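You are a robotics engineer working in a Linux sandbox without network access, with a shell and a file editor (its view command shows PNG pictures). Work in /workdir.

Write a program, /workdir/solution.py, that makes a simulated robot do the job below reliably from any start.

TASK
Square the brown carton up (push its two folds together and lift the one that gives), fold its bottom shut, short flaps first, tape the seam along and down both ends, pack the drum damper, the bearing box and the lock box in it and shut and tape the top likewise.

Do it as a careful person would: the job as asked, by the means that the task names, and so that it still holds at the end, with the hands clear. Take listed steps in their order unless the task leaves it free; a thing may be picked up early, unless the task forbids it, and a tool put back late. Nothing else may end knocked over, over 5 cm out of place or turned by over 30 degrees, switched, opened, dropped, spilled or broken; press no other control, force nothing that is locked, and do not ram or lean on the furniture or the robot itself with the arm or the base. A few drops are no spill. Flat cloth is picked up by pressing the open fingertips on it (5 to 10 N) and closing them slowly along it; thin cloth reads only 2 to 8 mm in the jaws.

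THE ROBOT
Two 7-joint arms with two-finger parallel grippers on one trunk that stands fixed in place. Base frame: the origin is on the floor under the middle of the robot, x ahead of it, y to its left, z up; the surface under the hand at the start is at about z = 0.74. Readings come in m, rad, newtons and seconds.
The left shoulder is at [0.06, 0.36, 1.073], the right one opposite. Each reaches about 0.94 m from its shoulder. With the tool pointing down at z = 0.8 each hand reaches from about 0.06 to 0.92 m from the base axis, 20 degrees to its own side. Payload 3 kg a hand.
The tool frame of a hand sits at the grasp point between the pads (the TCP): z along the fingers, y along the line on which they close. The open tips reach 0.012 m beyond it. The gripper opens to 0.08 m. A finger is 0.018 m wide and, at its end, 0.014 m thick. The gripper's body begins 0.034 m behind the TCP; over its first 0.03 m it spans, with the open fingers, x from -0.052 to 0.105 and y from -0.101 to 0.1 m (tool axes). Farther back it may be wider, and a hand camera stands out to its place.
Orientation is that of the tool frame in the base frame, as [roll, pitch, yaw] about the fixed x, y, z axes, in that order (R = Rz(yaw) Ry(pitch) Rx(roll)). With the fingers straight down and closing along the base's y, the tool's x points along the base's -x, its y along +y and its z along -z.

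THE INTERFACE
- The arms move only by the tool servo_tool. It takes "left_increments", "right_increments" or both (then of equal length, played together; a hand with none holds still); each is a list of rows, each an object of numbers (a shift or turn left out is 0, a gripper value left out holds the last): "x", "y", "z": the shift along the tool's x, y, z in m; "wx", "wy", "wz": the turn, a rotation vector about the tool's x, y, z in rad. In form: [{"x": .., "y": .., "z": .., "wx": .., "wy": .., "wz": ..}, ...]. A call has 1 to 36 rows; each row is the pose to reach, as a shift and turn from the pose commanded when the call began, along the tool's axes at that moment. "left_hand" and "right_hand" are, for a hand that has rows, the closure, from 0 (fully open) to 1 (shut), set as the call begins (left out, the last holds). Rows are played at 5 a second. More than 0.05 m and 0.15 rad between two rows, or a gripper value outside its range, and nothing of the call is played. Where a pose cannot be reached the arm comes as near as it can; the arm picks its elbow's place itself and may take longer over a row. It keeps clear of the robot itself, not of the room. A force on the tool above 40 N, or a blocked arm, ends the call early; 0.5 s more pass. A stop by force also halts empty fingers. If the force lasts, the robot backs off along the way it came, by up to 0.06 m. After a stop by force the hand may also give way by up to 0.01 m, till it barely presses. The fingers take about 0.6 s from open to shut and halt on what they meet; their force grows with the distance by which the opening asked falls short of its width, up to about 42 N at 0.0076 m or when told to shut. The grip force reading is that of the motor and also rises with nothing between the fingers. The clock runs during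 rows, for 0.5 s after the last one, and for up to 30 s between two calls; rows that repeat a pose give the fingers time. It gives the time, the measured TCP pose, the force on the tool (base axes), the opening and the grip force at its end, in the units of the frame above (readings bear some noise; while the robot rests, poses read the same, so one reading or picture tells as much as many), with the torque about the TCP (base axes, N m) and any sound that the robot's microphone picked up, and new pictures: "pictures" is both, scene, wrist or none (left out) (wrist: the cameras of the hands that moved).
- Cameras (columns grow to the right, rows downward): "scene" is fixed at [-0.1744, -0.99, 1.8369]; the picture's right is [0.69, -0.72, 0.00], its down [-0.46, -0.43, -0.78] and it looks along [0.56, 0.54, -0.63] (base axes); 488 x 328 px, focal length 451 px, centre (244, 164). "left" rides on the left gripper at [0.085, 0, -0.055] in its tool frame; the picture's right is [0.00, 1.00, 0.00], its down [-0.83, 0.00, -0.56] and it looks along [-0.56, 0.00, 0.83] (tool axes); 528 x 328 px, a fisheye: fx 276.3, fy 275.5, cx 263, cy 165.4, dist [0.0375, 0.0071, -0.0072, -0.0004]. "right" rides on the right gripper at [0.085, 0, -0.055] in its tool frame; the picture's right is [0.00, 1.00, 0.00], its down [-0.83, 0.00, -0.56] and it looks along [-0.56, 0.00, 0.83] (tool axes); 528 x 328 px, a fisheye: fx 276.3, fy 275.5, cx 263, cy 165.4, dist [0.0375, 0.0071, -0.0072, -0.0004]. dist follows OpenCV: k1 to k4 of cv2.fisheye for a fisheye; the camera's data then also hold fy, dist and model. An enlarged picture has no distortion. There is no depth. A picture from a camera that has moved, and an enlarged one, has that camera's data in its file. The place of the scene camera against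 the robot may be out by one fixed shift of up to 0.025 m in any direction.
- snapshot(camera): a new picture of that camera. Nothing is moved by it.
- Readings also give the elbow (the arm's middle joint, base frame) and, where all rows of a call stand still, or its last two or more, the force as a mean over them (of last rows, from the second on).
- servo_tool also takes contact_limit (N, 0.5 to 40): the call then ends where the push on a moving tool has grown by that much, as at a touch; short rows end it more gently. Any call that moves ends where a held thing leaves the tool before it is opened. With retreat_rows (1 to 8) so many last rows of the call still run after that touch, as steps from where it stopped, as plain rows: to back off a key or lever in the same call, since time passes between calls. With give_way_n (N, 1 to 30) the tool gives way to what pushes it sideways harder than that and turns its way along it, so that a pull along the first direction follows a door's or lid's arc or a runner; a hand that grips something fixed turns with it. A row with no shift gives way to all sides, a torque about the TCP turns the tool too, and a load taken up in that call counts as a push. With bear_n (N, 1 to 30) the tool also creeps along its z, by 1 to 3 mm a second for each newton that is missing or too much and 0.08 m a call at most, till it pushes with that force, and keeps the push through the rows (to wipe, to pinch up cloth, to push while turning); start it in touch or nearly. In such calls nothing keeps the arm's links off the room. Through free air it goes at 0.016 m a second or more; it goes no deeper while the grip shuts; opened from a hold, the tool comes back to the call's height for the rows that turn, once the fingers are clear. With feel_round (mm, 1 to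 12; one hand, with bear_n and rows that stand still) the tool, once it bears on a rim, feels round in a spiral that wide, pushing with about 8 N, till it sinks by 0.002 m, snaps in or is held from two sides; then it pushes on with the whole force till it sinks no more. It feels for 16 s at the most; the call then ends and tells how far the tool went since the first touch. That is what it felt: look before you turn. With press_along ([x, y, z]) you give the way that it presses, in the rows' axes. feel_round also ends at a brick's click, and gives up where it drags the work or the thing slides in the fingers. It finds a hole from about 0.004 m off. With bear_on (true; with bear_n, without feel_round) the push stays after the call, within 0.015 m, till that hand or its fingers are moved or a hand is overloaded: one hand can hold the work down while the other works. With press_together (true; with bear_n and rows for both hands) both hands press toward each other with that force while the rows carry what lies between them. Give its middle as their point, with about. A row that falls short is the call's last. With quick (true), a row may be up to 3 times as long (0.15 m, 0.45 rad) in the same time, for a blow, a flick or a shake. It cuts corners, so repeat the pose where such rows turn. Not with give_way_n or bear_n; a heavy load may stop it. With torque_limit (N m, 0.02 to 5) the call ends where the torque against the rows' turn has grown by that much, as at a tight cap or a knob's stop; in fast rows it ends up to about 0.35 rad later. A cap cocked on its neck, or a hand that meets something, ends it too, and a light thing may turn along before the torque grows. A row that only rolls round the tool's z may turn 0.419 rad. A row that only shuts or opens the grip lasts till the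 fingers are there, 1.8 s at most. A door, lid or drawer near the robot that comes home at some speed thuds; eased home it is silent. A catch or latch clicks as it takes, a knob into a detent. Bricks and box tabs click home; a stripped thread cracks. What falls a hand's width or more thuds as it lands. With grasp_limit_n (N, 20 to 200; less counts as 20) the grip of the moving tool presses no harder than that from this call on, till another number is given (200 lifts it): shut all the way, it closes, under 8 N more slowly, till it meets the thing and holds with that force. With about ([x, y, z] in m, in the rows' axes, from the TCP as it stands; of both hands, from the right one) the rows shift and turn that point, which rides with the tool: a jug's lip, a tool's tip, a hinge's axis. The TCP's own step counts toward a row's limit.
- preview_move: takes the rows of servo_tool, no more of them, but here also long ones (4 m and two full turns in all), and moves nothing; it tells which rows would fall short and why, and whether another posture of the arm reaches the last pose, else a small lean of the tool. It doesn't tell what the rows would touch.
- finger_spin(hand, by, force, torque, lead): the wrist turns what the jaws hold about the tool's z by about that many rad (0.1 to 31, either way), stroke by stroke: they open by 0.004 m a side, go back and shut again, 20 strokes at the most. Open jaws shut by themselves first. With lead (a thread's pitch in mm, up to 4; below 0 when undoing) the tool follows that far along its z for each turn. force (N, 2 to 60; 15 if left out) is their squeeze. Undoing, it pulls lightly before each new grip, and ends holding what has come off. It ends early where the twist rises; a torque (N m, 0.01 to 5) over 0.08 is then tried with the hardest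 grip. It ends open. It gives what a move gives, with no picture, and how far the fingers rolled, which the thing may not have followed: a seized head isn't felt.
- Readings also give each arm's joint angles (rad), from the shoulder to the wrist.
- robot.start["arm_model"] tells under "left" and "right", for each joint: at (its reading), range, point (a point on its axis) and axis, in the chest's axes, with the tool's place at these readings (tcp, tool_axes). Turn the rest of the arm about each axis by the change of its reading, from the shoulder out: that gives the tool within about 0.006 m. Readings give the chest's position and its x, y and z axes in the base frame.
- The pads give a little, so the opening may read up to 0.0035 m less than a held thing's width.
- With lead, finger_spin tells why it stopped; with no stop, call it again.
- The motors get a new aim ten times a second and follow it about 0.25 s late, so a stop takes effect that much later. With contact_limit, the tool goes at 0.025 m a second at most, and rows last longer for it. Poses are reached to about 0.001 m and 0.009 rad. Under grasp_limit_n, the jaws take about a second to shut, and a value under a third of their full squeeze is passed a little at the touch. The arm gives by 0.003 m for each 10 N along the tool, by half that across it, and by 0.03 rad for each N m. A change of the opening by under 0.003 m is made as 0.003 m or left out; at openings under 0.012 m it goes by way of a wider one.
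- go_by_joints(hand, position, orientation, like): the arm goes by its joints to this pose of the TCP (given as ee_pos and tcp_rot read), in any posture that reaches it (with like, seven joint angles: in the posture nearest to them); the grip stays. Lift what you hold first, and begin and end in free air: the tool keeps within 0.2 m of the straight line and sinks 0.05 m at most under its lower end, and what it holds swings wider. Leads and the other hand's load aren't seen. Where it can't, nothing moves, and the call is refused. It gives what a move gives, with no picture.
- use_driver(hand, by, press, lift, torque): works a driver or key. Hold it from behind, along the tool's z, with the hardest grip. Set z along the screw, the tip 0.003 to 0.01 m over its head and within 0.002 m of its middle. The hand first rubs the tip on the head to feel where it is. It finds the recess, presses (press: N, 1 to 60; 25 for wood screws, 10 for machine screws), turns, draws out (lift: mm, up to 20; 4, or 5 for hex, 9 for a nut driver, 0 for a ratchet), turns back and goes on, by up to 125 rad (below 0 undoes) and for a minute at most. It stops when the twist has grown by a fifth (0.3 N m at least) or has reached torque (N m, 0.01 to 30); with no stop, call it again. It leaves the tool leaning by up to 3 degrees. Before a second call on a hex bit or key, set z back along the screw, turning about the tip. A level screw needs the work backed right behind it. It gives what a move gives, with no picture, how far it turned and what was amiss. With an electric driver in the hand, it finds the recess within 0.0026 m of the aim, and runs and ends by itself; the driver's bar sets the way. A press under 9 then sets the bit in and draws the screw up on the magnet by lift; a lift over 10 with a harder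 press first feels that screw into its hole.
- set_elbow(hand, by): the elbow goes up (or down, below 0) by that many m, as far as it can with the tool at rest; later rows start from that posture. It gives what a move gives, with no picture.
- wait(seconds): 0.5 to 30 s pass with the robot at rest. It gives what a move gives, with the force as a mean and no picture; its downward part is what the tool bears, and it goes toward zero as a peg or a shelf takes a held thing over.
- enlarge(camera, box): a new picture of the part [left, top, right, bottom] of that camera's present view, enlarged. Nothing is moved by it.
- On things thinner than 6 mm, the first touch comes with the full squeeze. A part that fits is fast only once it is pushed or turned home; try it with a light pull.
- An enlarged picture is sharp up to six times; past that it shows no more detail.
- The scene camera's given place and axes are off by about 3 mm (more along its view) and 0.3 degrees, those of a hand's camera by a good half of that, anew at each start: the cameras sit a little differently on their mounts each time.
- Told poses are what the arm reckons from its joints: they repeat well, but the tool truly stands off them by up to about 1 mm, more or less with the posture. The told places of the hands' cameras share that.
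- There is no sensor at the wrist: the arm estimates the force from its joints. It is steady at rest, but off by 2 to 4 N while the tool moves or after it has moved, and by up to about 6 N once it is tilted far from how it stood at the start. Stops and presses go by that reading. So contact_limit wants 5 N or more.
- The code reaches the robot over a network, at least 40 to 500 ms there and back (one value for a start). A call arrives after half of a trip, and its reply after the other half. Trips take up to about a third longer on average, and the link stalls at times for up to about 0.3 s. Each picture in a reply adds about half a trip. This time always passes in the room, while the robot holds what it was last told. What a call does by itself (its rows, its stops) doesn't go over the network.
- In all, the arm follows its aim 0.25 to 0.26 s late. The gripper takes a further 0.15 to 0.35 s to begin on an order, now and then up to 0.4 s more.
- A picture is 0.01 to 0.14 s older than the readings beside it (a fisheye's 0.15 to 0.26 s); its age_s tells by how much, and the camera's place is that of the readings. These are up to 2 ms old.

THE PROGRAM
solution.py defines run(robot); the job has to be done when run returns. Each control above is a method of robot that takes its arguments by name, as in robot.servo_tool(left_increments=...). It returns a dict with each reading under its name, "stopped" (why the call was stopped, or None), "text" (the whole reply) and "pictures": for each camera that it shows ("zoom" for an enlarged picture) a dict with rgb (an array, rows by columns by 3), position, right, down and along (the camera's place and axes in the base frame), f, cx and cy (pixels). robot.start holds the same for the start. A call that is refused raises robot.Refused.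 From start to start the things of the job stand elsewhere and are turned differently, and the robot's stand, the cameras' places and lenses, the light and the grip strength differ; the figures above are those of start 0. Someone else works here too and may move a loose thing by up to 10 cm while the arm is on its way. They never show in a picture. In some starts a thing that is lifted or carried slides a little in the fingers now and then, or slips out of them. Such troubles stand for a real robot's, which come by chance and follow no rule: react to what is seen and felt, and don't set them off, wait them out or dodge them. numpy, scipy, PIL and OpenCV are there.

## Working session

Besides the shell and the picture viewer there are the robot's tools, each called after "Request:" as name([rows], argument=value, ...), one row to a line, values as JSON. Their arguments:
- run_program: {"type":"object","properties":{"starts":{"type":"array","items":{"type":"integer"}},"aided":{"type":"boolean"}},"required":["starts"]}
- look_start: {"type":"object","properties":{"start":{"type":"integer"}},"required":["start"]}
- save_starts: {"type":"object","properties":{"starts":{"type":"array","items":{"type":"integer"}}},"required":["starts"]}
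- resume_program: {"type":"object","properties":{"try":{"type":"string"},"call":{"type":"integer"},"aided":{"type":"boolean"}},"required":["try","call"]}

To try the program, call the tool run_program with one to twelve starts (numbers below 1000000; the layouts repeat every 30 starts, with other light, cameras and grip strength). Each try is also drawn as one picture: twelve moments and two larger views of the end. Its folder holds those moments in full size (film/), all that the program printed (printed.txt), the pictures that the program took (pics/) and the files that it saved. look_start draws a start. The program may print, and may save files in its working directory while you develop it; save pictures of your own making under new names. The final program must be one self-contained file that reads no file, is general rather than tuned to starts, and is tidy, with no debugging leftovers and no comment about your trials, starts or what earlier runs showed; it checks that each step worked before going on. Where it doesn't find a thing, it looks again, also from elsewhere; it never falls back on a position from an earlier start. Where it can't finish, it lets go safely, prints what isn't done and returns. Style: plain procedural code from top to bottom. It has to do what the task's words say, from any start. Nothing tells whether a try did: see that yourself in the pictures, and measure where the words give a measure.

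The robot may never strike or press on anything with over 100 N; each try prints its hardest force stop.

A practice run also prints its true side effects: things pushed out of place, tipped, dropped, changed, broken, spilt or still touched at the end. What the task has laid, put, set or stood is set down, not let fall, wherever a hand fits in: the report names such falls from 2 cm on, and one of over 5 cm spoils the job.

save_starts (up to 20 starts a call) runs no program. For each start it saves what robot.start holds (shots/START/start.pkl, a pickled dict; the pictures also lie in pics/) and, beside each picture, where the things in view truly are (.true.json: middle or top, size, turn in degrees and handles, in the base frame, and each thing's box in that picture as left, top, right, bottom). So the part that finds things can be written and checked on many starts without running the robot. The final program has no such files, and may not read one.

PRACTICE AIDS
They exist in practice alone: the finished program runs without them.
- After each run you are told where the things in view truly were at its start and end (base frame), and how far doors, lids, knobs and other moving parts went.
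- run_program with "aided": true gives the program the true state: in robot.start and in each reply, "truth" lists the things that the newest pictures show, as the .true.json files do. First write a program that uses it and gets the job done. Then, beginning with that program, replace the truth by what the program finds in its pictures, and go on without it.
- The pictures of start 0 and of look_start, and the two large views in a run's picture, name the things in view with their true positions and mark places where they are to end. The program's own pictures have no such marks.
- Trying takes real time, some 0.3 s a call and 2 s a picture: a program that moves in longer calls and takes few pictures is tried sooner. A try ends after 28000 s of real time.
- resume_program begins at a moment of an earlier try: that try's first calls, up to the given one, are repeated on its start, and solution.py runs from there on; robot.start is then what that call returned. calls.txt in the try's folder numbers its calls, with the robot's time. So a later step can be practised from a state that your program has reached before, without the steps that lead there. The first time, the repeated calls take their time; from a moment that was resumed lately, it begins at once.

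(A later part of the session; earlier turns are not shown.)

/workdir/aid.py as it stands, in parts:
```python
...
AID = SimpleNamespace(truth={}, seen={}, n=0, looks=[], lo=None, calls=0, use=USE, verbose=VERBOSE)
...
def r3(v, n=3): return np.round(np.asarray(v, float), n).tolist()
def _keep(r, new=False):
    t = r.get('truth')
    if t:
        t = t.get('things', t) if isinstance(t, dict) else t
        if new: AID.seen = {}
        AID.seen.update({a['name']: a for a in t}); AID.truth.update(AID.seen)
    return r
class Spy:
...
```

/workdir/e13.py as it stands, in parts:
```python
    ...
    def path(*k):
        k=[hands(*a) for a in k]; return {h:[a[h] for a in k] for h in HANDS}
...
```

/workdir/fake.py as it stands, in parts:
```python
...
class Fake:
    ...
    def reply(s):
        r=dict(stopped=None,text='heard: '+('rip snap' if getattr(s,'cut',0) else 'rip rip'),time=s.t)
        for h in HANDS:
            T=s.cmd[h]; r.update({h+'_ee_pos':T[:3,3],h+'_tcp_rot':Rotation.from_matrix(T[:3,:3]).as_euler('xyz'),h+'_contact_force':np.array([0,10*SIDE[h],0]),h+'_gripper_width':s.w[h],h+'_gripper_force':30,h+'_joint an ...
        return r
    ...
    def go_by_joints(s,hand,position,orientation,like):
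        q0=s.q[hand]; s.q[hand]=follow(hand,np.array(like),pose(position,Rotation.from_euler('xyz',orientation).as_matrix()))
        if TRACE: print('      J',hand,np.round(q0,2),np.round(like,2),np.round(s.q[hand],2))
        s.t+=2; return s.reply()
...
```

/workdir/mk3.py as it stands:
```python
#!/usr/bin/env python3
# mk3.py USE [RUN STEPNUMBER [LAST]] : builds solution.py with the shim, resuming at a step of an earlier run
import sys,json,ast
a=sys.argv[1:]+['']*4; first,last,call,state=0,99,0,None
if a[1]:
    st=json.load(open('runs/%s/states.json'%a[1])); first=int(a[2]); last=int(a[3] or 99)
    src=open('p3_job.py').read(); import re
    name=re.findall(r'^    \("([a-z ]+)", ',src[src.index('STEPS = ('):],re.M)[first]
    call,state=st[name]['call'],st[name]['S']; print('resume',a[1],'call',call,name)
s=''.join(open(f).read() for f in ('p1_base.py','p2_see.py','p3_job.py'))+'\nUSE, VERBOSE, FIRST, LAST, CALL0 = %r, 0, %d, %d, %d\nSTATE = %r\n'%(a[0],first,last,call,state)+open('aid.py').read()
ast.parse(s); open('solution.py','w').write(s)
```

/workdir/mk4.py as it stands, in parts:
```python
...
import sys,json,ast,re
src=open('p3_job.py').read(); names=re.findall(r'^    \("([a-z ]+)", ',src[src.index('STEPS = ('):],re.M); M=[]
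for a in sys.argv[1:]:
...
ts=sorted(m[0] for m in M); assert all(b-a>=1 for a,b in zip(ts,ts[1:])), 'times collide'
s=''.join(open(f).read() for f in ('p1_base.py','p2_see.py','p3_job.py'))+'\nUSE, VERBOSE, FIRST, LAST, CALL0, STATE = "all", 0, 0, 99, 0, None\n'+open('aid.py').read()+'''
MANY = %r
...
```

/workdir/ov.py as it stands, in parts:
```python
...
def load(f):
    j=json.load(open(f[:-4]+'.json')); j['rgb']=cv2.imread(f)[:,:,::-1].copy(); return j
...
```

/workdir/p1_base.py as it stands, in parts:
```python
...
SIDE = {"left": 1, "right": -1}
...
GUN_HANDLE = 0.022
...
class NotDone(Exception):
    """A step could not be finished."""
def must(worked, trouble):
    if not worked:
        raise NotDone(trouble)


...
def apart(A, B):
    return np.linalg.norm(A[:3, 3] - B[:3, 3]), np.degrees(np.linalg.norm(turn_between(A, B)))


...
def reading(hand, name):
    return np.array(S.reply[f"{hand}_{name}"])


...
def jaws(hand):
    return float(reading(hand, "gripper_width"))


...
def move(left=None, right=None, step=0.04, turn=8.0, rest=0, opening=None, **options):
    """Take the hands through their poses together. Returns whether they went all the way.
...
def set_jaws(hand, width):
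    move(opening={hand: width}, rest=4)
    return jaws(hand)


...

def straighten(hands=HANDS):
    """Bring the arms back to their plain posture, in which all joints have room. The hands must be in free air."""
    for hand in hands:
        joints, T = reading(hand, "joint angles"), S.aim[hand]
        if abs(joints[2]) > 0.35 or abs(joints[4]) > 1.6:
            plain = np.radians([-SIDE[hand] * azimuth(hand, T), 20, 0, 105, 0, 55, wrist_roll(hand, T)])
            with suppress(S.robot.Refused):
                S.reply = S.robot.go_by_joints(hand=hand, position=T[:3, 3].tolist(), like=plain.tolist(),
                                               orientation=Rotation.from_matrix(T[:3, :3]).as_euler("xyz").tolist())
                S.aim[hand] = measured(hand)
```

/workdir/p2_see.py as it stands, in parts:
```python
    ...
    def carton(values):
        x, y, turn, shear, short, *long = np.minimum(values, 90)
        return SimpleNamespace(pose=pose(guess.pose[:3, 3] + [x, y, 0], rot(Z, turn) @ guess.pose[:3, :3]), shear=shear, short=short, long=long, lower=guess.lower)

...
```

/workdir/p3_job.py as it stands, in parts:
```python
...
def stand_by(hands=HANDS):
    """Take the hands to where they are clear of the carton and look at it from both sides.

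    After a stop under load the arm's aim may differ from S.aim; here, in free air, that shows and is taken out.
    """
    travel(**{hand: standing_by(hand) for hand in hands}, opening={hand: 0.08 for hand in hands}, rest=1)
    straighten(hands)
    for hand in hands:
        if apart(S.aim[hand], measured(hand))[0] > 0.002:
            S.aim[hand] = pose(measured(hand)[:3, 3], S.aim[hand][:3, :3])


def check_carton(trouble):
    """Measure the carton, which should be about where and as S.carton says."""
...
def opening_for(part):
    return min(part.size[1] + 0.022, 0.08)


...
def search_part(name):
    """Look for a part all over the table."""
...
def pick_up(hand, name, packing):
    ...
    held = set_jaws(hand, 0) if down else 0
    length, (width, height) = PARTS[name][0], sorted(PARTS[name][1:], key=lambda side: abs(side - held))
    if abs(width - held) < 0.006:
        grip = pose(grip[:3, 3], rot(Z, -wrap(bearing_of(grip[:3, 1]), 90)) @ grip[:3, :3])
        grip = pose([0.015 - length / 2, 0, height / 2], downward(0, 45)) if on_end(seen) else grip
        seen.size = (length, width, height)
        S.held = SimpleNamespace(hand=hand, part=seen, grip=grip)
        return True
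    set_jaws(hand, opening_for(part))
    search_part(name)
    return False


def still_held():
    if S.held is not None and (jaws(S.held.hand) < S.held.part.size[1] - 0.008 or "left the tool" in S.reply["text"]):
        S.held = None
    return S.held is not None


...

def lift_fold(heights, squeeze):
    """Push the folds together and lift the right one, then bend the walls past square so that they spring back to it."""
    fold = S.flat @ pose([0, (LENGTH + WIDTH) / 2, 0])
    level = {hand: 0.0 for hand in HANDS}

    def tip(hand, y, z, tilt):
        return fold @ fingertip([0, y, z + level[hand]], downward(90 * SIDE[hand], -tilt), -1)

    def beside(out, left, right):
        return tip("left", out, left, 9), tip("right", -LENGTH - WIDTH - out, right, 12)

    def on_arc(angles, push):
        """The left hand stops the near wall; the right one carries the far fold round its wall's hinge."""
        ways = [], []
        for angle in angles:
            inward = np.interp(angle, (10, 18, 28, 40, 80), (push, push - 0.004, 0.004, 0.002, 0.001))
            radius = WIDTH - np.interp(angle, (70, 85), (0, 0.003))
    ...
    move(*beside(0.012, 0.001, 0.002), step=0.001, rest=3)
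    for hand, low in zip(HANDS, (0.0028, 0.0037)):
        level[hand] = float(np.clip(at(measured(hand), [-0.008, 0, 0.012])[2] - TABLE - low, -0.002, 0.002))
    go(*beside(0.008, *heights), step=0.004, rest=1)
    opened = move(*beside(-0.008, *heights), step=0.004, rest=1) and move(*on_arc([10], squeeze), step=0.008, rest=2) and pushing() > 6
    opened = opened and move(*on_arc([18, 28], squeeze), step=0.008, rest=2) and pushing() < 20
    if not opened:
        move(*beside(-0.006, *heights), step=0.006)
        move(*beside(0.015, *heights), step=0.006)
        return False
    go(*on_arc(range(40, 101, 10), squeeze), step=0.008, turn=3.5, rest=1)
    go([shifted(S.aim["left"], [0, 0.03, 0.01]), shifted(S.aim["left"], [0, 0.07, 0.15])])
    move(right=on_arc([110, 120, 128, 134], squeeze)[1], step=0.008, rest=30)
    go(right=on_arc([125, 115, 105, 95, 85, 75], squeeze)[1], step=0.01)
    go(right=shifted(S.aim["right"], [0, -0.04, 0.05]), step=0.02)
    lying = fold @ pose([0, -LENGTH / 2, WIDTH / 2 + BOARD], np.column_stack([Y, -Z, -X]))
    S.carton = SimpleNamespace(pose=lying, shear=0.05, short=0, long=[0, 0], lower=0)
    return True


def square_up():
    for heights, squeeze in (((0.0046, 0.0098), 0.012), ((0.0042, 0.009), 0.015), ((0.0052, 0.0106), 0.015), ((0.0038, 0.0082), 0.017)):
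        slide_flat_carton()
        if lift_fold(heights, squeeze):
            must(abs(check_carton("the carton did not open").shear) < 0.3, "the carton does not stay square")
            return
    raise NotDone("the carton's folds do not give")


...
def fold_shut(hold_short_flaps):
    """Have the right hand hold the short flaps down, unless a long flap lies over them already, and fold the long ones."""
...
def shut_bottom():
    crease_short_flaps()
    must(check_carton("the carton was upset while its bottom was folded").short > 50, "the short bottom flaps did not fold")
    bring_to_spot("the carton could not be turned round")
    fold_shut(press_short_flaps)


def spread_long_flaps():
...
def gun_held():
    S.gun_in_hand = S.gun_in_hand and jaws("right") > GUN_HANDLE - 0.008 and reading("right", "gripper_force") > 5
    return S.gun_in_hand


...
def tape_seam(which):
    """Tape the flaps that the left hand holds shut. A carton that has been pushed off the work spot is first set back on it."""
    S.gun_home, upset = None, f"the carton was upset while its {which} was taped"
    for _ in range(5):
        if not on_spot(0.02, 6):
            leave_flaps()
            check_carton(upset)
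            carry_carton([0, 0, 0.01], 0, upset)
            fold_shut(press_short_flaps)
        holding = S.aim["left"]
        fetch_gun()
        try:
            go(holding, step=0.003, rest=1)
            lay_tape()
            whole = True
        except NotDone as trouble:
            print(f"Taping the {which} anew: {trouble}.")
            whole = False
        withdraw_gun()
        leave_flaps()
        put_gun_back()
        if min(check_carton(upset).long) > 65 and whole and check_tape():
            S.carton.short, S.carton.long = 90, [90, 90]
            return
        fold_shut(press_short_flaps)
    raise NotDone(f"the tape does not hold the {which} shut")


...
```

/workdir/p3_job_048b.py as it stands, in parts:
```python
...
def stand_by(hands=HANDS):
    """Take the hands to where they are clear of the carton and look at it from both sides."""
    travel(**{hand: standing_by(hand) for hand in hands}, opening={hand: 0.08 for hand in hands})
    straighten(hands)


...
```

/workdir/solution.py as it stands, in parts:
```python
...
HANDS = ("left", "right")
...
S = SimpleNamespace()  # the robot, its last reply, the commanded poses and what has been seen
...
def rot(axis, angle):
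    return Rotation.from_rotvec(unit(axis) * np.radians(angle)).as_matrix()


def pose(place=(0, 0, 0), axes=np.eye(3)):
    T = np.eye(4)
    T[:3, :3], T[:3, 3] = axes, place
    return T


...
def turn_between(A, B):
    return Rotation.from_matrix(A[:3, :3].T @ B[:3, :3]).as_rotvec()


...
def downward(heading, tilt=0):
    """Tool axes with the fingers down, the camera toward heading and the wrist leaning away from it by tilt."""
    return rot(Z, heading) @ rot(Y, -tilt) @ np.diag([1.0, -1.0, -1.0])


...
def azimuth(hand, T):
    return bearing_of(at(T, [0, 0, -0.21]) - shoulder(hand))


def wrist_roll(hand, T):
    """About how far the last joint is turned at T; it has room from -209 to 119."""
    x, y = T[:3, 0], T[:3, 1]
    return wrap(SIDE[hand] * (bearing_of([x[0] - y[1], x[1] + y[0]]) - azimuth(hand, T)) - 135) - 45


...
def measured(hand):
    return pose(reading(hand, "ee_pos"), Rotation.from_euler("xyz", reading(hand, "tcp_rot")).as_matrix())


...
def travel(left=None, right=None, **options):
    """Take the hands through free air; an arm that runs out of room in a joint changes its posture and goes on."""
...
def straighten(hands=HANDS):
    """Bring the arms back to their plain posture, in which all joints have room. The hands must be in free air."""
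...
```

View /workdir/runs/084_start2013/film.png

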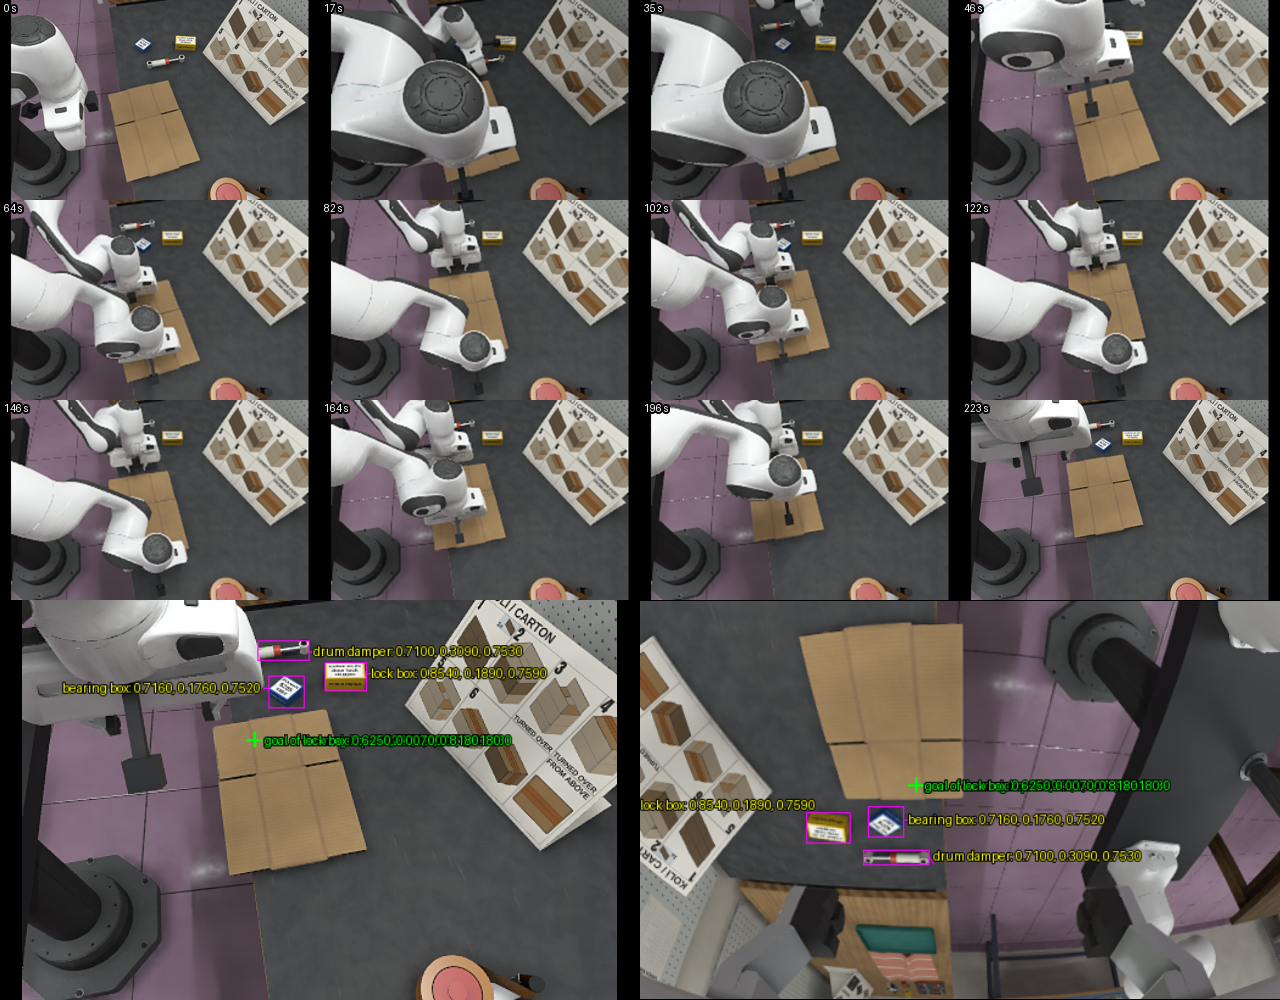

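```bash
cd /workdir && python3 mk3.py all && echo "LAST = 3" >> solution.py && python3 - <<'EOF'
import glob,re,collections
n=collections.Counter()
for d in sorted(glob.glob('runs/07[1-9]_start*')+glob.glob('runs/08[02]_start*')):
    try: L=open(d+'/moves.txt').read()
    except: continue
    if '== squaring' not in L: continue
    seg=L.split('== squaring')[1].split('==')[0].split('\n')
    ls=[l for l in seg if 'lift_fold' in l]
    first=re.search(r'lift_fold:(\d+)',ls[0])[1]
    k=sum(('lift_fold:'+first) in l for l in ls); n[k]+=1
    if k>1: print(d,k)
print(n)
EOF
grep lift_fold runs/082_start23/moves.txt | cut -c1-170
```

```text
Counter({1: 44})
#57 t105 lift_fold:871 l [0.6567, 0.0512, 0.8303] F[1.0, -1.0, 0.0] w0.0397 r [0.656, -0.3588, 0.8298] F[-2.0, 0.0, -2.0] w0.0399
#58 t107 lift_fold:872 l [0.6568, 0.0482, 0.7577] F[0.0, -0.0, -0.0] w0.0397 r [0.6562, -0.3556, 0.7578] F[-2.0, -1.0, -2.0] w0.0399
#59 t110 lift_fold:873 l [0.6569, 0.0483, 0.7537] F[-1.0, 1.0, 4.0] w0.0399 r [0.6561, -0.3553, 0.7539] F[-2.0, -1.0, 5.0] w0.0401
#60 t111 lift_fold:876 l [0.6568, 0.0441, 0.7555] F[1.0, 1.0, -0.0] w0.0397 r [0.6562, -0.3517, 0.7596] F[-1.0, -2.0, -1.0] w0.0399
#61 t113 lift_fold:877 l [0.6583, 0.0369, 0.755] F[1.0, 17.0, 1.0] w0.0397 r [0.6567, -0.3441, 0.76] F[-1.0, -18.0, -1.0] w0.0401
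#62 t114 lift_fold:877 l [0.6594, 0.0371, 0.7547] F[-0.0, 24.0, 2.0] w0.0397 r [0.6567, -0.3417, 0.7818] F[-1.0, -25.0, 2.0] w0.0401
#63 t117 lift_fold:878 l [0.6581, 0.0372, 0.7546] F[1.0, 10.0, -0.0] w0.0397 r [0.6566, -0.3268, 0.8257] F[-0.0, -10.0, 0.0] w0.0399
#64 t123 lift_fold:883 l [0.6569, 0.0846, 0.755] F[1.0, 6.0, -0.0] w0.0397 r [0.6568, -0.1701, 0.9] F[-3.0, -6.0, 7.0] w0.0399
#65 t125 lift_fold:884 l [0.6561, 0.153, 0.9058] F[0.0, -1.0, -0.0] w0.0397
#66 t132 lift_fold:885 r [0.6571, -0.0933, 0.8598] F[-2.0, -4.0, 4.0] w0.0401
#67 t134 lift_fold:885 r [0.6571, -0.0933, 0.8598] F[-2.0, -4.0, 4.0] w0.0401
#68 t139 lift_fold:886 r [0.6561, -0.2328, 0.8959] F[-2.0, -1.0, -2.0] w0.0399
#69 t140 lift_fold:887 r [0.6559, -0.2721, 0.9461] F[-3.0, -1.0, -2.0] w0.0399
```

Request:
run_program(starts=[2013], aided=true)

```text
start 2013: the program ran to its end; ended at 115 s after 62 calls; force stops 0; side effects: none; picture: runs/085_start2013/film.png
truly, at the start (base frame, m): brown carton middle [0.672, -0.145, 0.742], turned -85.0 degrees; drum damper middle [0.797, 0.063, 0.753], turned 2.0 degrees; brown carton inside top [0.627, -0.149, 0.818], turned -85.0 degrees; bearing box middle [0.716, 0.176, 0.752], turned -51.0 degrees; lock box middle [0.905, 0.147, 0.759], turned -16.0 degrees; brown carton back bottom flap middle [0.597, -0.302, 0.751], turned to 0.0 degrees (shut 90.0, open 0.0); brown carton front bottom flap middle [0.583, -0.153, 0.742], turned to 0.0 degrees (shut 90.0, open 0.0); brown carton back wall middle [0.686, -0.294, 0.751], turned to 178.0 degrees (shut 90.0, open 0.0); brown carton left bottom flap middle [0.584, -0.123, 0.748], turned to 0.0 degrees (shut 90.0, open 0.0); brown carton left wall middle [0.669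, -0.115, 0.748], turned to 2.0 degrees (shut 90.0, open 0.0); brown carton back top flap middle [0.774, -0.285, 0.751], turned to 0.0 degrees (shut 90.0, open 0.0); brown carton front top flap middle [0.76, -0.136, 0.742], turned to 0.0 degrees (shut 90.0, open 0.0); brown carton left top flap middle [0.754, -0.107, 0.748], turned to 0.0 degrees (shut 90.0, open 0.0)
truly, at the end (base frame, m): drum damper middle [0.71, 0.31, 0.753], turned 0.0 degrees; bearing box middle [0.716, 0.176, 0.752], turned -51.0 degrees; lock box middle [0.709, 0.399, 0.759], turned 0.0 degrees; brown carton back wall middle [0.673, -0.083, 0.895], turned to 89.5 degrees (shut 90.0, open 0.0); brown carton back bottom flap middle [0.584, -0.081, 0.895], turned to 0.0 degrees (shut 90.0, open 0.0); brown carton right wall middle [0.671, -0.19, 0.819], turned to 90.5 degrees (shut 90.0, open 0.0); brown carton right bottom flap middle [0.586, -0.189, 0.819], turned to 0.1 degrees (shut 90.0, open 0.0); brown carton left bottom flap middle [0.59, 0.025, 0.819], turned to 0.0 degrees (shut 90.0, open 0.0); brown carton left wall middle [0.675, 0.023, 0.819], turned to 90.5 degrees (shut 90.0, open 0.0); brown carton back top flap middle [0.762, -0.084, 0.895], turned to 0.0 degrees (shut 90.0, open 0.0); brown carton right top flap middle [0.756, -0.192, 0.819], turned to -0.0 degrees (shut 90.0, open 0.0); brown carton left top flap middle [0.76, 0.022, 0.819], turned to 0.0 degrees (shut 90.0, open 0.0); brown carton front bottom flap middle [0.584, -0.083, 0.742], turned to 0.2 degrees (shut 90.0, open 0.0); brown carton front top flap middle [0.762, -0.086, 0.742], turned to 0.1 degrees (shut 90.0, open 0.0)
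truly, parts that move: brown carton back bottom flap turns from 90 (shut) to 0 (open) degrees: 0 at the start, 0 to 0 on the way, 0 at the end; brown carton front bottom flap turns from 90 (shut) to 0 (open) degrees: 0 at the start, 0 to 0.2 on the way, 0.2 at the end; brown carton back wall turns from 90 (shut) to 0 (open) degrees: 178 at the start, 45 to 178 on the way, 89.5 at the end; brown carton left bottom flap turns from 90 (shut) to 0 (open) degrees: 0 at the start, 0 to 0 on the way, 0 at the end; brown carton left wall turns from 90 (shut) to 0 (open) degrees: 2 at the start, 2 to 135 on the way, 90.5 at the end; brown carton back top flap turns from 90 (shut) to 0 (open) degrees: 0 at the start, 0 to 0 on the way, 0 at the end; brown carton front top flap turns from 90 (shut) to 0 (open) degrees: 0 at the start, 0 to 0.1 on the way, 0.1 at the end; brown carton left top flap turns from 90 (shut) to 0 (open) degrees: 0 at the start, 0 to 0 on the way, 0 at the end
The carton is packed and taped at the bottom and the top.
```

```bash
cd /workdir && python3 - <<'EOF'
import glob,json,os,numpy as np
for d in ('runs/084_start2013','runs/085_start2013'):
    print(d)
    for f in sorted(glob.glob(d+'/pics/*.json')):
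        if 'true' in f or 'scene' in f: continue
        j=json.load(open(f)); p=np.array(j['position'])
        if p[2]>1.1 and int(os.path.basename(f)[:3])<115 and int(os.path.basename(f)[:3])>0: print('  ',os.path.basename(f)[:-5],np.round(p,4),np.round(j['along'],4))
EOF
sed -n 18,36p runs/084_start2013/calls.txt | tr '\n' ';'; grep lift_fold runs/085_start2013/moves.txt | cut -c1-170 | head -7
```

```text
runs/084_start2013
   003_left [0.4643 0.1994 1.1536] [ 0.5626  0.0017 -0.8267]
   004_right [ 0.464  -0.3604  1.1546] [ 0.5627  0.0014 -0.8267]
   038_left [0.4676 0.2059 1.1567] [ 0.5564 -0.0068 -0.8309]
   039_right [ 0.6292 -0.3638  1.139 ] [-0.0035  0.6966 -0.7175]
   043_left [0.6322 0.1179 1.1406] [-0.0142 -0.703  -0.711 ]
   044_right [ 0.6293 -0.4738  1.1392] [-0.0032  0.6965 -0.7175]
   055_left [0.6319 0.1184 1.1402] [-0.0117 -0.7011 -0.7129]
   056_right [ 0.6291 -0.4739  1.1388] [ 0.0011  0.6967 -0.7173]
   071_left [0.6321 0.1175 1.1406] [-0.0143 -0.7012 -0.7128]
   072_right [ 0.6285 -0.4739  1.1398] [-0.0008  0.6957 -0.7185]
   084_left [0.6321 0.1175 1.1402] [-0.0091 -0.7017 -0.7124]
   085_right [ 0.6278 -0.4741  1.1389] [ 0.0036  0.6997 -0.7144]
   099_left [0.6321 0.1178 1.1401] [-0.0095 -0.7021 -0.712 ]
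   100_right [ 0.6282 -0.4738  1.1394] [ 0.0015  0.7011 -0.7131]
   111_left [0.6317 0.1175 1.1405] [-0.0122 -0.7017 -0.7124]
   112_right [ 0.629  -0.4733  1.1394] [-0.002   0.6968 -0.7172]
runs/085_start2013
   003_left [0.4644 0.1996 1.1537] [ 0.5626  0.0015 -0.8267]
   004_right [ 0.4643 -0.3604  1.1551] [ 0.5627  0.0014 -0.8266]
   044_left [0.6294 0.1127 1.138 ] [ 0.0018 -0.6985 -0.7156]
   045_right [ 0.6294 -0.474   1.1389] [-0.0027  0.6988 -0.7153]
   057_left [0.6293 0.1128 1.1384] [ 0.0032 -0.698  -0.7161]
   058_right [ 0.6288 -0.4736  1.1395] [ 0.0012  0.6945 -0.7194]
   079_left [0.6297 0.2029 1.1371] [ 3.000e-04 -7.020e-01 -7.121e-01]
   080_right [ 0.6289 -0.364   1.139 ] [-0.0017  0.6973 -0.7167]
18 33.9 s servo_tool;19 35.2 s go_by_joints;20 36.2 s wait;21 36.3 s snapshot;22 38.6 s servo_tool;23 40.3 s servo_tool;24 41.8 s servo_tool;25 43.7 s servo_tool;26 45.7 s servo_tool;27 52.2 s servo_tool;28 53.3 s wait;29 53.3 s snapshot;30 53.4 s snapshot;31 56.5 s servo_tool;32 57.6 s wait;33 57.6 s snapshot;34 57.7 s snapshot;35 60.8 s servo_tool;36 62.0 s servo_tool;#46 t77 lift_fold:871 l [0.6749, 0.0476, 0.8312] F[-1.0, -1.0, 2.0] w0.0400 r [0.6676, -0.3617, 0.8304] F[-0.0, -1.0, 1.0] w0.0400
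#47 t79 lift_fold:872 l [0.6749, 0.0445, 0.7574] F[-1.0, -1.0, 0.0] w0.0400 r [0.6684, -0.3582, 0.7581] F[-0.0, -0.0, -0.0] w0.0400
#48 t81 lift_fold:873 l [0.6752, 0.0446, 0.7535] F[-2.0, 0.0, 6.0] w0.0400 r [0.6687, -0.3581, 0.7539] F[-2.0, -1.0, 5.0] w0.0396
#49 t83 lift_fold:876 l [0.6748, 0.0404, 0.7551] F[-1.0, -0.0, 0.0] w0.0400 r [0.6677, -0.3543, 0.7593] F[-1.0, -0.0, -0.0] w0.0400
#50 t84 lift_fold:877 l [0.6764, 0.0341, 0.7551] F[-0.0, 18.0, 1.0] w0.0400 r [0.6684, -0.3476, 0.7604] F[-1.0, -19.0, -1.0] w0.0400
#51 t86 lift_fold:877 l [0.6769, 0.0342, 0.7551] F[-1.0, 25.0, 2.0] w0.0400 r [0.6694, -0.3451, 0.7825] F[-0.0, -26.0, 3.0] w0.0400
#52 t88 lift_fold:878 l [0.6759, 0.0342, 0.7549] F[-2.0, 12.0, -0.0] w0.0400 r [0.6695, -0.3296, 0.827] F[-0.0, -10.0, 4.0] w0.0400
```

```bash
cd /workdir
cat > x7.py <<'EOF'

def run(robot):
    AID.log = open('moves.txt', 'w'); AID.seelog = open('seen.txt', 'w'); _keep(robot.start); robot = Spy(robot); AID.step = 'x'
    S.robot, S.reply, S.sounds, S.carton, S.held, S.gun_in_hand = robot, robot.start, [], None, None, False
    S.aim = {hand: measured(hand) for hand in HANDS}
    A = pose([0.62, 0.1, 1.1], downward(90, -10)); B = pose([0.66, 0.05, 0.8], downward(90, -9)); C = pose([0.7, 0.38, 0.85], downward(180, 20))
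    def err(): return '%s mm %s deg' % (r3((measured('left') - S.aim['left'])[:3, 3] * 1000, 1), r3(np.degrees(turn_between(S.aim['left'], measured('left'))), 1))
    def tour(tag):
        out = []
        for T in (B, C, A):
            travel(T, rest=3); out.append(err())
        print(tag, *out, sep=' | ')
    travel(A, pose([0.55, -0.4, 1.1], downward(180)), rest=3)
    tour('base')
    for k, keep in enumerate((True, False, True, False, True)):
        S.aim['left'] = S.aim['left'] @ pose([0.003, -0.002, 0.002], rot([1, k - 2, 0.5], 1.2))
        if k == 0: tour('offset')
        T = S.aim['left']
        plain = np.radians([-azimuth('left', T), 20, 0, 105, 0, 55, wrist_roll('left', T)])
        t0 = S.reply['time']
        S.reply = robot.go_by_joints(hand='left', position=T[:3, 3].tolist(), like=plain.tolist(), orientation=Rotation.from_matrix(T[:3, :3]).as_euler('xyz').tolist())
        print('  after joints', err(), '%.1f s' % (S.reply['time'] - t0), S.reply['text'].split('\n')[0][:120] if k == 0 else '')
        if not keep: S.aim['left'] = measured('left')
        tour('keep' if keep else 'meas')
EOF
python3 mk3.py all && cat x7.py >> solution.py && python3 - <<'EOF'
import glob,re
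n=0
for d in sorted(glob.glob('runs/079_start*')+glob.glob('runs/08[02]_start*')):
    L=open(d+'/moves.txt').read().split('\n')
    for seg in '\n'.join(L).split('== taping')[1:]:
        pre=seg.split('roll:')[0]; n+=1
        m=re.search(r' L(-?\d+)',seg)
        print(('J' if 'straighten' in pre else '-')+('s' if 'stopped in' in pre else '')+(m[1] if m else '?'),end=' ')
print(n)
EOF
```

```text
J10 -13 J11 Js14 J10 -11 J12 -14 J11 -12 J12 -12 J13 J17 J13 -15 J10 -10 J17 -15 J13 J14 -17 J15 -15 J11 -12 J17 -16 Js14 -13 J12 -13 J12 -s19 J13 -13 J12 -16 J11 -13 J10 -12 J12 -14 J13 -14 47
```

Request:
run_program(starts=[2013], aided=true)

```text
start 2013: the program ran to its end; ended at 83 s after 27 calls; force stops 0; side effects: none; picture: runs/086_start2013/film.png
truly, at the start (base frame, m): brown carton middle [0.672, -0.145, 0.742], turned -85.0 degrees; drum damper middle [0.797, 0.063, 0.753], turned 2.0 degrees; brown carton inside top [0.627, -0.149, 0.818], turned -85.0 degrees; bearing box middle [0.716, 0.176, 0.752], turned -51.0 degrees; lock box middle [0.905, 0.147, 0.759], turned -16.0 degrees; brown carton back bottom flap middle [0.597, -0.302, 0.751], turned to 0.0 degrees (shut 90.0, open 0.0); brown carton front bottom flap middle [0.583, -0.153, 0.742], turned to 0.0 degrees (shut 90.0, open 0.0); brown carton back wall middle [0.686, -0.294, 0.751], turned to 178.0 degrees (shut 90.0, open 0.0); brown carton left bottom flap middle [0.584, -0.123, 0.748], turned to 0.0 degrees (shut 90.0, open 0.0); brown carton left wall middle [0.669, -0.115, 0.748], turned to 2.0 degrees (shut 90.0, open 0.0); brown carton back top flap middle [0.774, -0.285, 0.751], turned to 0.0 degrees (shut 90.0, open 0.0); brown carton front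 top flap middle [0.76, -0.136, 0.742], turned to 0.0 degrees (shut 90.0, open 0.0); brown carton left top flap middle [0.754, -0.107, 0.748], turned to 0.0 degrees (shut 90.0, open 0.0)
truly, at the end (base frame, m): brown carton middle [0.672, -0.145, 0.742], turned -85.0 degrees; drum damper middle [0.797, 0.063, 0.753], turned 2.0 degrees; brown carton inside top [0.627, -0.149, 0.818], turned -85.0 degrees; bearing box middle [0.716, 0.176, 0.752], turned -51.0 degrees; lock box middle [0.905, 0.147, 0.759], turned -16.0 degrees; brown carton back bottom flap middle [0.597, -0.302, 0.751], turned to 0.0 degrees (shut 90.0, open 0.0); brown carton back wall middle [0.686, -0.294, 0.751], turned to 178.0 degrees (shut 90.0, open 0.0); brown carton left wall middle [0.669, -0.115, 0.748], turned to 2.0 degrees (shut 90.0, open 0.0); brown carton left bottom flap middle [0.584, -0.123, 0.748], turned to 0.0 degrees (shut 90.0, open 0.0); brown carton left top flap middle [0.754, -0.107, 0.748], turned to 0.0 degrees (shut 90.0, open 0.0); brown carton back top flap middle [0.774, -0.285, 0.751], turned to 0.0 degrees (shut 90.0, open 0.0); brown carton front bottom flap middle [0.583, -0.153, 0.742], turned to 0.0 degrees (shut 90.0, open 0.0)
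truly, parts that move: brown carton back bottom flap turns from 90 (shut) to 0 (open) degrees: 0 at the start, 0 to 0 on the way, 0 at the end; brown carton front bottom flap turns from 90 (shut) to 0 (open) degrees: 0 at the start, 0 to 0 on the way, 0 at the end; brown carton back wall turns from 90 (shut) to 0 (open) degrees: 178 at the start, 178 to 178 on the way, 178 at the end; brown carton left bottom flap turns from 90 (shut) to 0 (open) degrees: 0 at the start, 0 to 0 on the way, 0 at the end; brown carton left wall turns from 90 (shut) to 0 (open) degrees: 2 at the start, 2 to 2 on the way, 2 at the end; brown carton back top flap turns from 90 (shut) to 0 (open) degrees: 0 at the start, 0 to 0 on the way, 0 at the end; brown carton front top flap turns from 90 (shut) to 0 (open) degrees: 0 at the start, 0 to 0 on the way, 0 at the end; brown carton left top flap turns from 90 (shut) to 0 (open) degrees: 0 at the start, 0 to 0 on the way, 0 at the end
base | [0.4, 0.0, 0.8] mm [-0.1, 0.0, -0.1] deg | [-0.8, 0.0, 0.0] mm [0.2, -0.1, -0.2] deg | [0.1, 0.5, 0.0] mm [0.2, -0.0, 0.1] deg
offset | [5.1, 3.5, 2.3] mm [-0.4, 1.2, -0.2] deg | [2.4, 2.4, 8.4] mm [-0.6, -0.4, -0.6] deg | [2.1, -1.9, 3.3] mm [-0.4, 0.9, -0.4] deg
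  after joints [0.2, -0.4, 0.2] mm [-0.1, 0.1, -0.0] deg 1.1 s time: 25.9
keep | [0.3, -0.1, 0.0] mm [-0.0, 0.0, -0.1] deg | [0.1, -0.3, -0.2] mm [-0.1, -0.2, 0.0] deg | [-0.3, 0.3, 0.0] mm [-0.1, -0.1, -0.1] deg
  after joints [-0.1, 0.2, 0.1] mm [0.2, 0.1, 0.2] deg 1.0 s 
meas | [0.7, -0.4, 0.0] mm [-0.2, -0.3, -0.1] deg | [-0.6, -0.1, 0.0] mm [-0.0, -0.2, -0.1] deg | [0.1, 0.2, 0.4] mm [-0.1, -0.2, -0.3] deg
  after joints [-0.3, 0.4, 0.1] mm [-0.1, 0.0, -0.2] deg 1.0 s 
keep | [-0.3, -0.3, -0.5] mm [-0.0, -0.1, 0.1] deg | [-0.1, -0.3, 0.2] mm [-0.0, -0.1, -0.0] deg | [-0.2, 0.2, -0.1] mm [0.2, 0.3, -0.0] deg
  after joints [-0.1, 0.3, -0.1] mm [-0.1, 0.1, -0.0] deg 1.1 s 
meas | [-0.6, -0.5, 0.2] mm [0.2, -0.2, -0.0] deg | [-0.2, -0.7, -0.4] mm [0.1, 0.2, 0.1] deg | [0.1, -0.4, 0.1] mm [0.1, -0.1, -0.2] deg
  after joints [0.3, 0.3, -0.0] mm [-0.0, -0.3, -0.2] deg 0.9 s 
keep | [0.0, 0.2, 0.0] mm [0.2, -0.2, 0.1] deg | [-0.1, -0.3, 0.3] mm [-0.0, -0.1, 0.2] deg | [-0.1, 0.1, 0.0] mm [0.2, -0.0, 0.1] deg
```

```bash
cd /workdir && cp p1_base.py v/p1_v2.py && cp p3_job.py v/p3_v2.py && python3 - <<'EOF'
def sub(f, pairs):
    s = open(f).read()
    for a, b in pairs:
        assert s.count(a) == 1, (s.count(a), a)
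        s = s.replace(a, b)
    open(f, 'w').write(s)

s = open('p1_base.py').read()
old = s[s.index('def straighten('):]
new = '''def straighten(hands=HANDS):
    """Send the arms to S.aim by their joints. The hands must be in free air.

    That takes out the offset that a stop leaves between an arm's own aim and S.aim,
    and brings a twisted arm back to its plain posture, in which all joints have room.
    """
    for hand in hands:
        joints, T = reading(hand, "joint angles"), S.aim[hand]
        if abs(joints[2]) > 0.35 or abs(joints[4]) > 1.6:
            joints = np.radians([-SIDE[hand] * azimuth(hand, T), 20, 0, 105, 0, 55, wrist_roll(hand, T)])
        with suppress(S.robot.Refused):
            S.reply = S.robot.go_by_joints(hand=hand, position=T[:3, 3].tolist(), like=joints.tolist(),
                                           orientation=Rotation.from_matrix(T[:3, :3]).as_euler("xyz").tolist())
        if S.reply["stopped"] or apart(T, measured(hand))[0] > 0.002:
            S.aim[hand] = measured(hand)


'''
sub('p1_base.py', [(old, new)])
sub('p3_job.py', [
('''    """Take the hands to where they are clear of the carton and look at it from both sides.

    After a stop under load the arm's aim may differ from S.aim; here, in free air, that shows and is taken out.
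    """
''', '''    """Take the hands to where they are clear of the carton and look at it from both sides."""
'''),
('''    straighten(hands)
    for hand in hands:
        if apart(S.aim[hand], measured(hand))[0] > 0.002:
            S.aim[hand] = pose(measured(hand)[:3, 3], S.aim[hand][:3, :3])
''', '''    straighten(hands)
'''),
('''        move(*beside(0.015, *heights), step=0.006)
        return False
''', '''        move(*beside(0.015, *heights), step=0.006)
        raise NotDone("the fold did not lift")
'''),
('''long=[0, 0], lower=0)
    return True
''', '''long=[0, 0], lower=0)
'''),
('''        if lift_fold(heights, squeeze):
            must(abs(check_carton("the carton did not open").shear) < 0.3, "the carton does not stay square")
            return
''', '''        try:
            lift_fold(heights, squeeze)
            check_carton("the carton did not open")
        except NotDone as trouble:
            print(f"Squaring the carton anew: {trouble}.")
        else:
            must(abs(S.carton.shear) < 0.3, "the carton does not stay square")
            return
'''),
('''    set_jaws(hand, opening_for(part))
    search_part(name)
    return False
''', '''    print(f"The fingers missed the {name}.")
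    set_jaws(hand, opening_for(part))
    search_part(name)
    return False
'''),
('''S.reply["text"]):
        S.held = None
''', '''S.reply["text"]):
        print(f"The {S.held.part.name} slipped out of the fingers.")
        S.held = None
'''),
('''    S.gun_in_hand = S.gun_in_hand and jaws("right") > GUN_HANDLE - 0.008 and reading("right", "gripper_force") > 5
''', '''    if S.gun_in_hand and (jaws("right") < GUN_HANDLE - 0.008 or reading("right", "gripper_force") < 5):
        print("The tape gun slipped out of the fingers.")
        S.gun_in_hand = False
'''),
('''            print(f"Taping the {which} anew: {trouble}.")
''', '''            print(f"While taping the {which}: {trouble}.")
'''),
('''            return
        fold_shut(press_short_flaps)
    raise NotDone(f"the tape''', '''            return
        print(f"The {which} needs another strip.")
        fold_shut(press_short_flaps)
    raise NotDone(f"the tape'''),
])
EOF
grep -n "straighten(" p1_base.py p3_job.py; grep -h "straighten" runs/079_start12[2-6]/moves.txt | head -3 | cut -c1-200; grep -c "" p1_base.py
```

```text
p1_base.py:241:        straighten(goals)
p1_base.py:258:def straighten(hands=HANDS):
p3_job.py:37:    straighten(hands)
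p3_job.py:179:    straighten([hand])
p3_job.py:258:        straighten()
p3_job.py:661:            straighten(["right"])
#7 t14 straighten:265 l [0.7179, 0.0316, 0.9114] F[-2.0, 1.0, -1.0] w0.0801 Q4 [0.34, 0.62, 0.15, 1.71, -0.34, 0.5, -2.64]
#20 t38 straighten:265 l [0.837, 0.1264, 0.9115] F[-1.0, 0.0, 0.0] w0.0801 Q7 [0.29, 0.85, 0.02, 1.3, -0.09, 0.64, -2.95]
#112 t218 straighten:265 r [0.6793, -0.5356, 0.9673] F[-1.0, 0.0, -1.0] w0.0801 Q4 [-0.27, 0.39, -0.0, 1.81, 0.0, 0.94, -0.11]
274
```

```bash
cd /workdir && python3 - <<'EOF'
import glob,re,numpy as np
D=[]
for d in sorted(glob.glob('runs/079_start*')+glob.glob('runs/08[02]_start*')):
    last={}
    for l in open(d+'/moves.txt'):
        for h,p in re.findall(r' ([lr]) \[([^\]]*)\]',l):
            p=np.array(eval(p))
            if 'straighten' in l and h in last: D.append(np.linalg.norm(p-last[h]))
            last[h]=p
D=np.array(D)*1000; print(len(D), np.percentile(D,[50,90,99,100]).round(1), (D>2).sum())
EOF
cat p1_base.py p2_see.py p3_job.py > solution.py && python3 -m py_compile solution.py && sed -n 256,275p p1_base.py; cat fake.py | head -30
```

```text
86 [1.  1.8 3.  4. ] 4


def straighten(hands=HANDS):
    """Send the arms to S.aim by their joints. The hands must be in free air.

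    That takes out the offset that a stop leaves between an arm's own aim and S.aim,
    and brings a twisted arm back to its plain posture, in which all joints have room.
    """
    for hand in hands:
        joints, T = reading(hand, "joint angles"), S.aim[hand]
        if abs(joints[2]) > 0.35 or abs(joints[4]) > 1.6:
            joints = np.radians([-SIDE[hand] * azimuth(hand, T), 20, 0, 105, 0, 55, wrist_roll(hand, T)])
        with suppress(S.robot.Refused):
            S.reply = S.robot.go_by_joints(hand=hand, position=T[:3, 3].tolist(), like=joints.tolist(),
                                           orientation=Rotation.from_matrix(T[:3, :3]).as_euler("xyz").tolist())
        if S.reply["stopped"] or apart(T, measured(hand))[0] > 0.002:
            S.aim[hand] = measured(hand)


import sys,json,copy,numpy as np
from kin import fk,ik,M
import kin
src=''.join(open(f).read() for f in ('p1_base.py','p2_see.py','p3_job.py'))
g={}; exec(compile(src,'job','exec'),g); globals().update(g)
LO,HI=np.array(M['left']['range']).T
def follow(h,q,B,null=None):
    A=fk(h,q); d,a=apart(A,B); n=max(1,int(np.ceil(max(d/0.02,a/4))))
    for j in range(n):
        T=blend(A,B,(j+1)/n)
        for k in range(3):
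            C,P,W=fk(h,q,True)
            e=np.r_[T[:3,3]-C[:3,3],0.3*Rotation.from_matrix(T[:3,:3]@C[:3,:3].T).as_rotvec()]
            J=np.vstack([np.cross(W,C[:3,3]-P).T,0.3*W.T])
            free=np.ones(7)
            for r in range(2):
                Jp=(J*free).T@np.linalg.inv((J*free)@J.T+1e-5*np.eye(6)); dq=Jp@e
                hit=(q+dq<LO)|(q+dq>HI)
                if not hit.any(): break
                free[hit]=0
            if null is not None: dq+=(np.eye(7)-Jp@J)@null(q)
            q=np.clip(q+dq*min(1,0.3/max(abs(dq).max(),1e-9)),LO,HI)
    return q
import os; TRACE=os.environ.get('TRACE')
class Fake:
    class Refused(Exception): pass
    def __init__(s):
        s.q={h:np.array(M[h]['at']) for h in HANDS}; s.cmd={h:fk(h,s.q[h]) for h in HANDS}; s.w={h:0.08 for h in HANDS}; s.t=0; s.start=s.reply(); s.worst={}
    def reply(s):
        r=dict(stopped=None,text='heard: '+('rip snap' if getattr(s,'cut',0) else 'rip rip'),time=s.t)
```

```bash
cd /workdir && python3 - <<'EOF'
s=open('p1_base.py').read()
a='''        if S.reply["stopped"] or apart(T, measured(hand))[0] > 0.002:
            S.aim[hand] = measured(hand)
'''
assert s.count(a)==1
open('p1_base.py','w').write(s.replace(a,'''            S.aim[hand] = measured(hand) if S.reply["stopped"] else T
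'''))
EOF
cat p1_base.py p2_see.py p3_job.py > solution.py && python3 -m py_compile solution.py && cp solution.py final_v3.py && diff final_v2.py final_v3.py | grep -c '^[<>]'
```

```text
45
```

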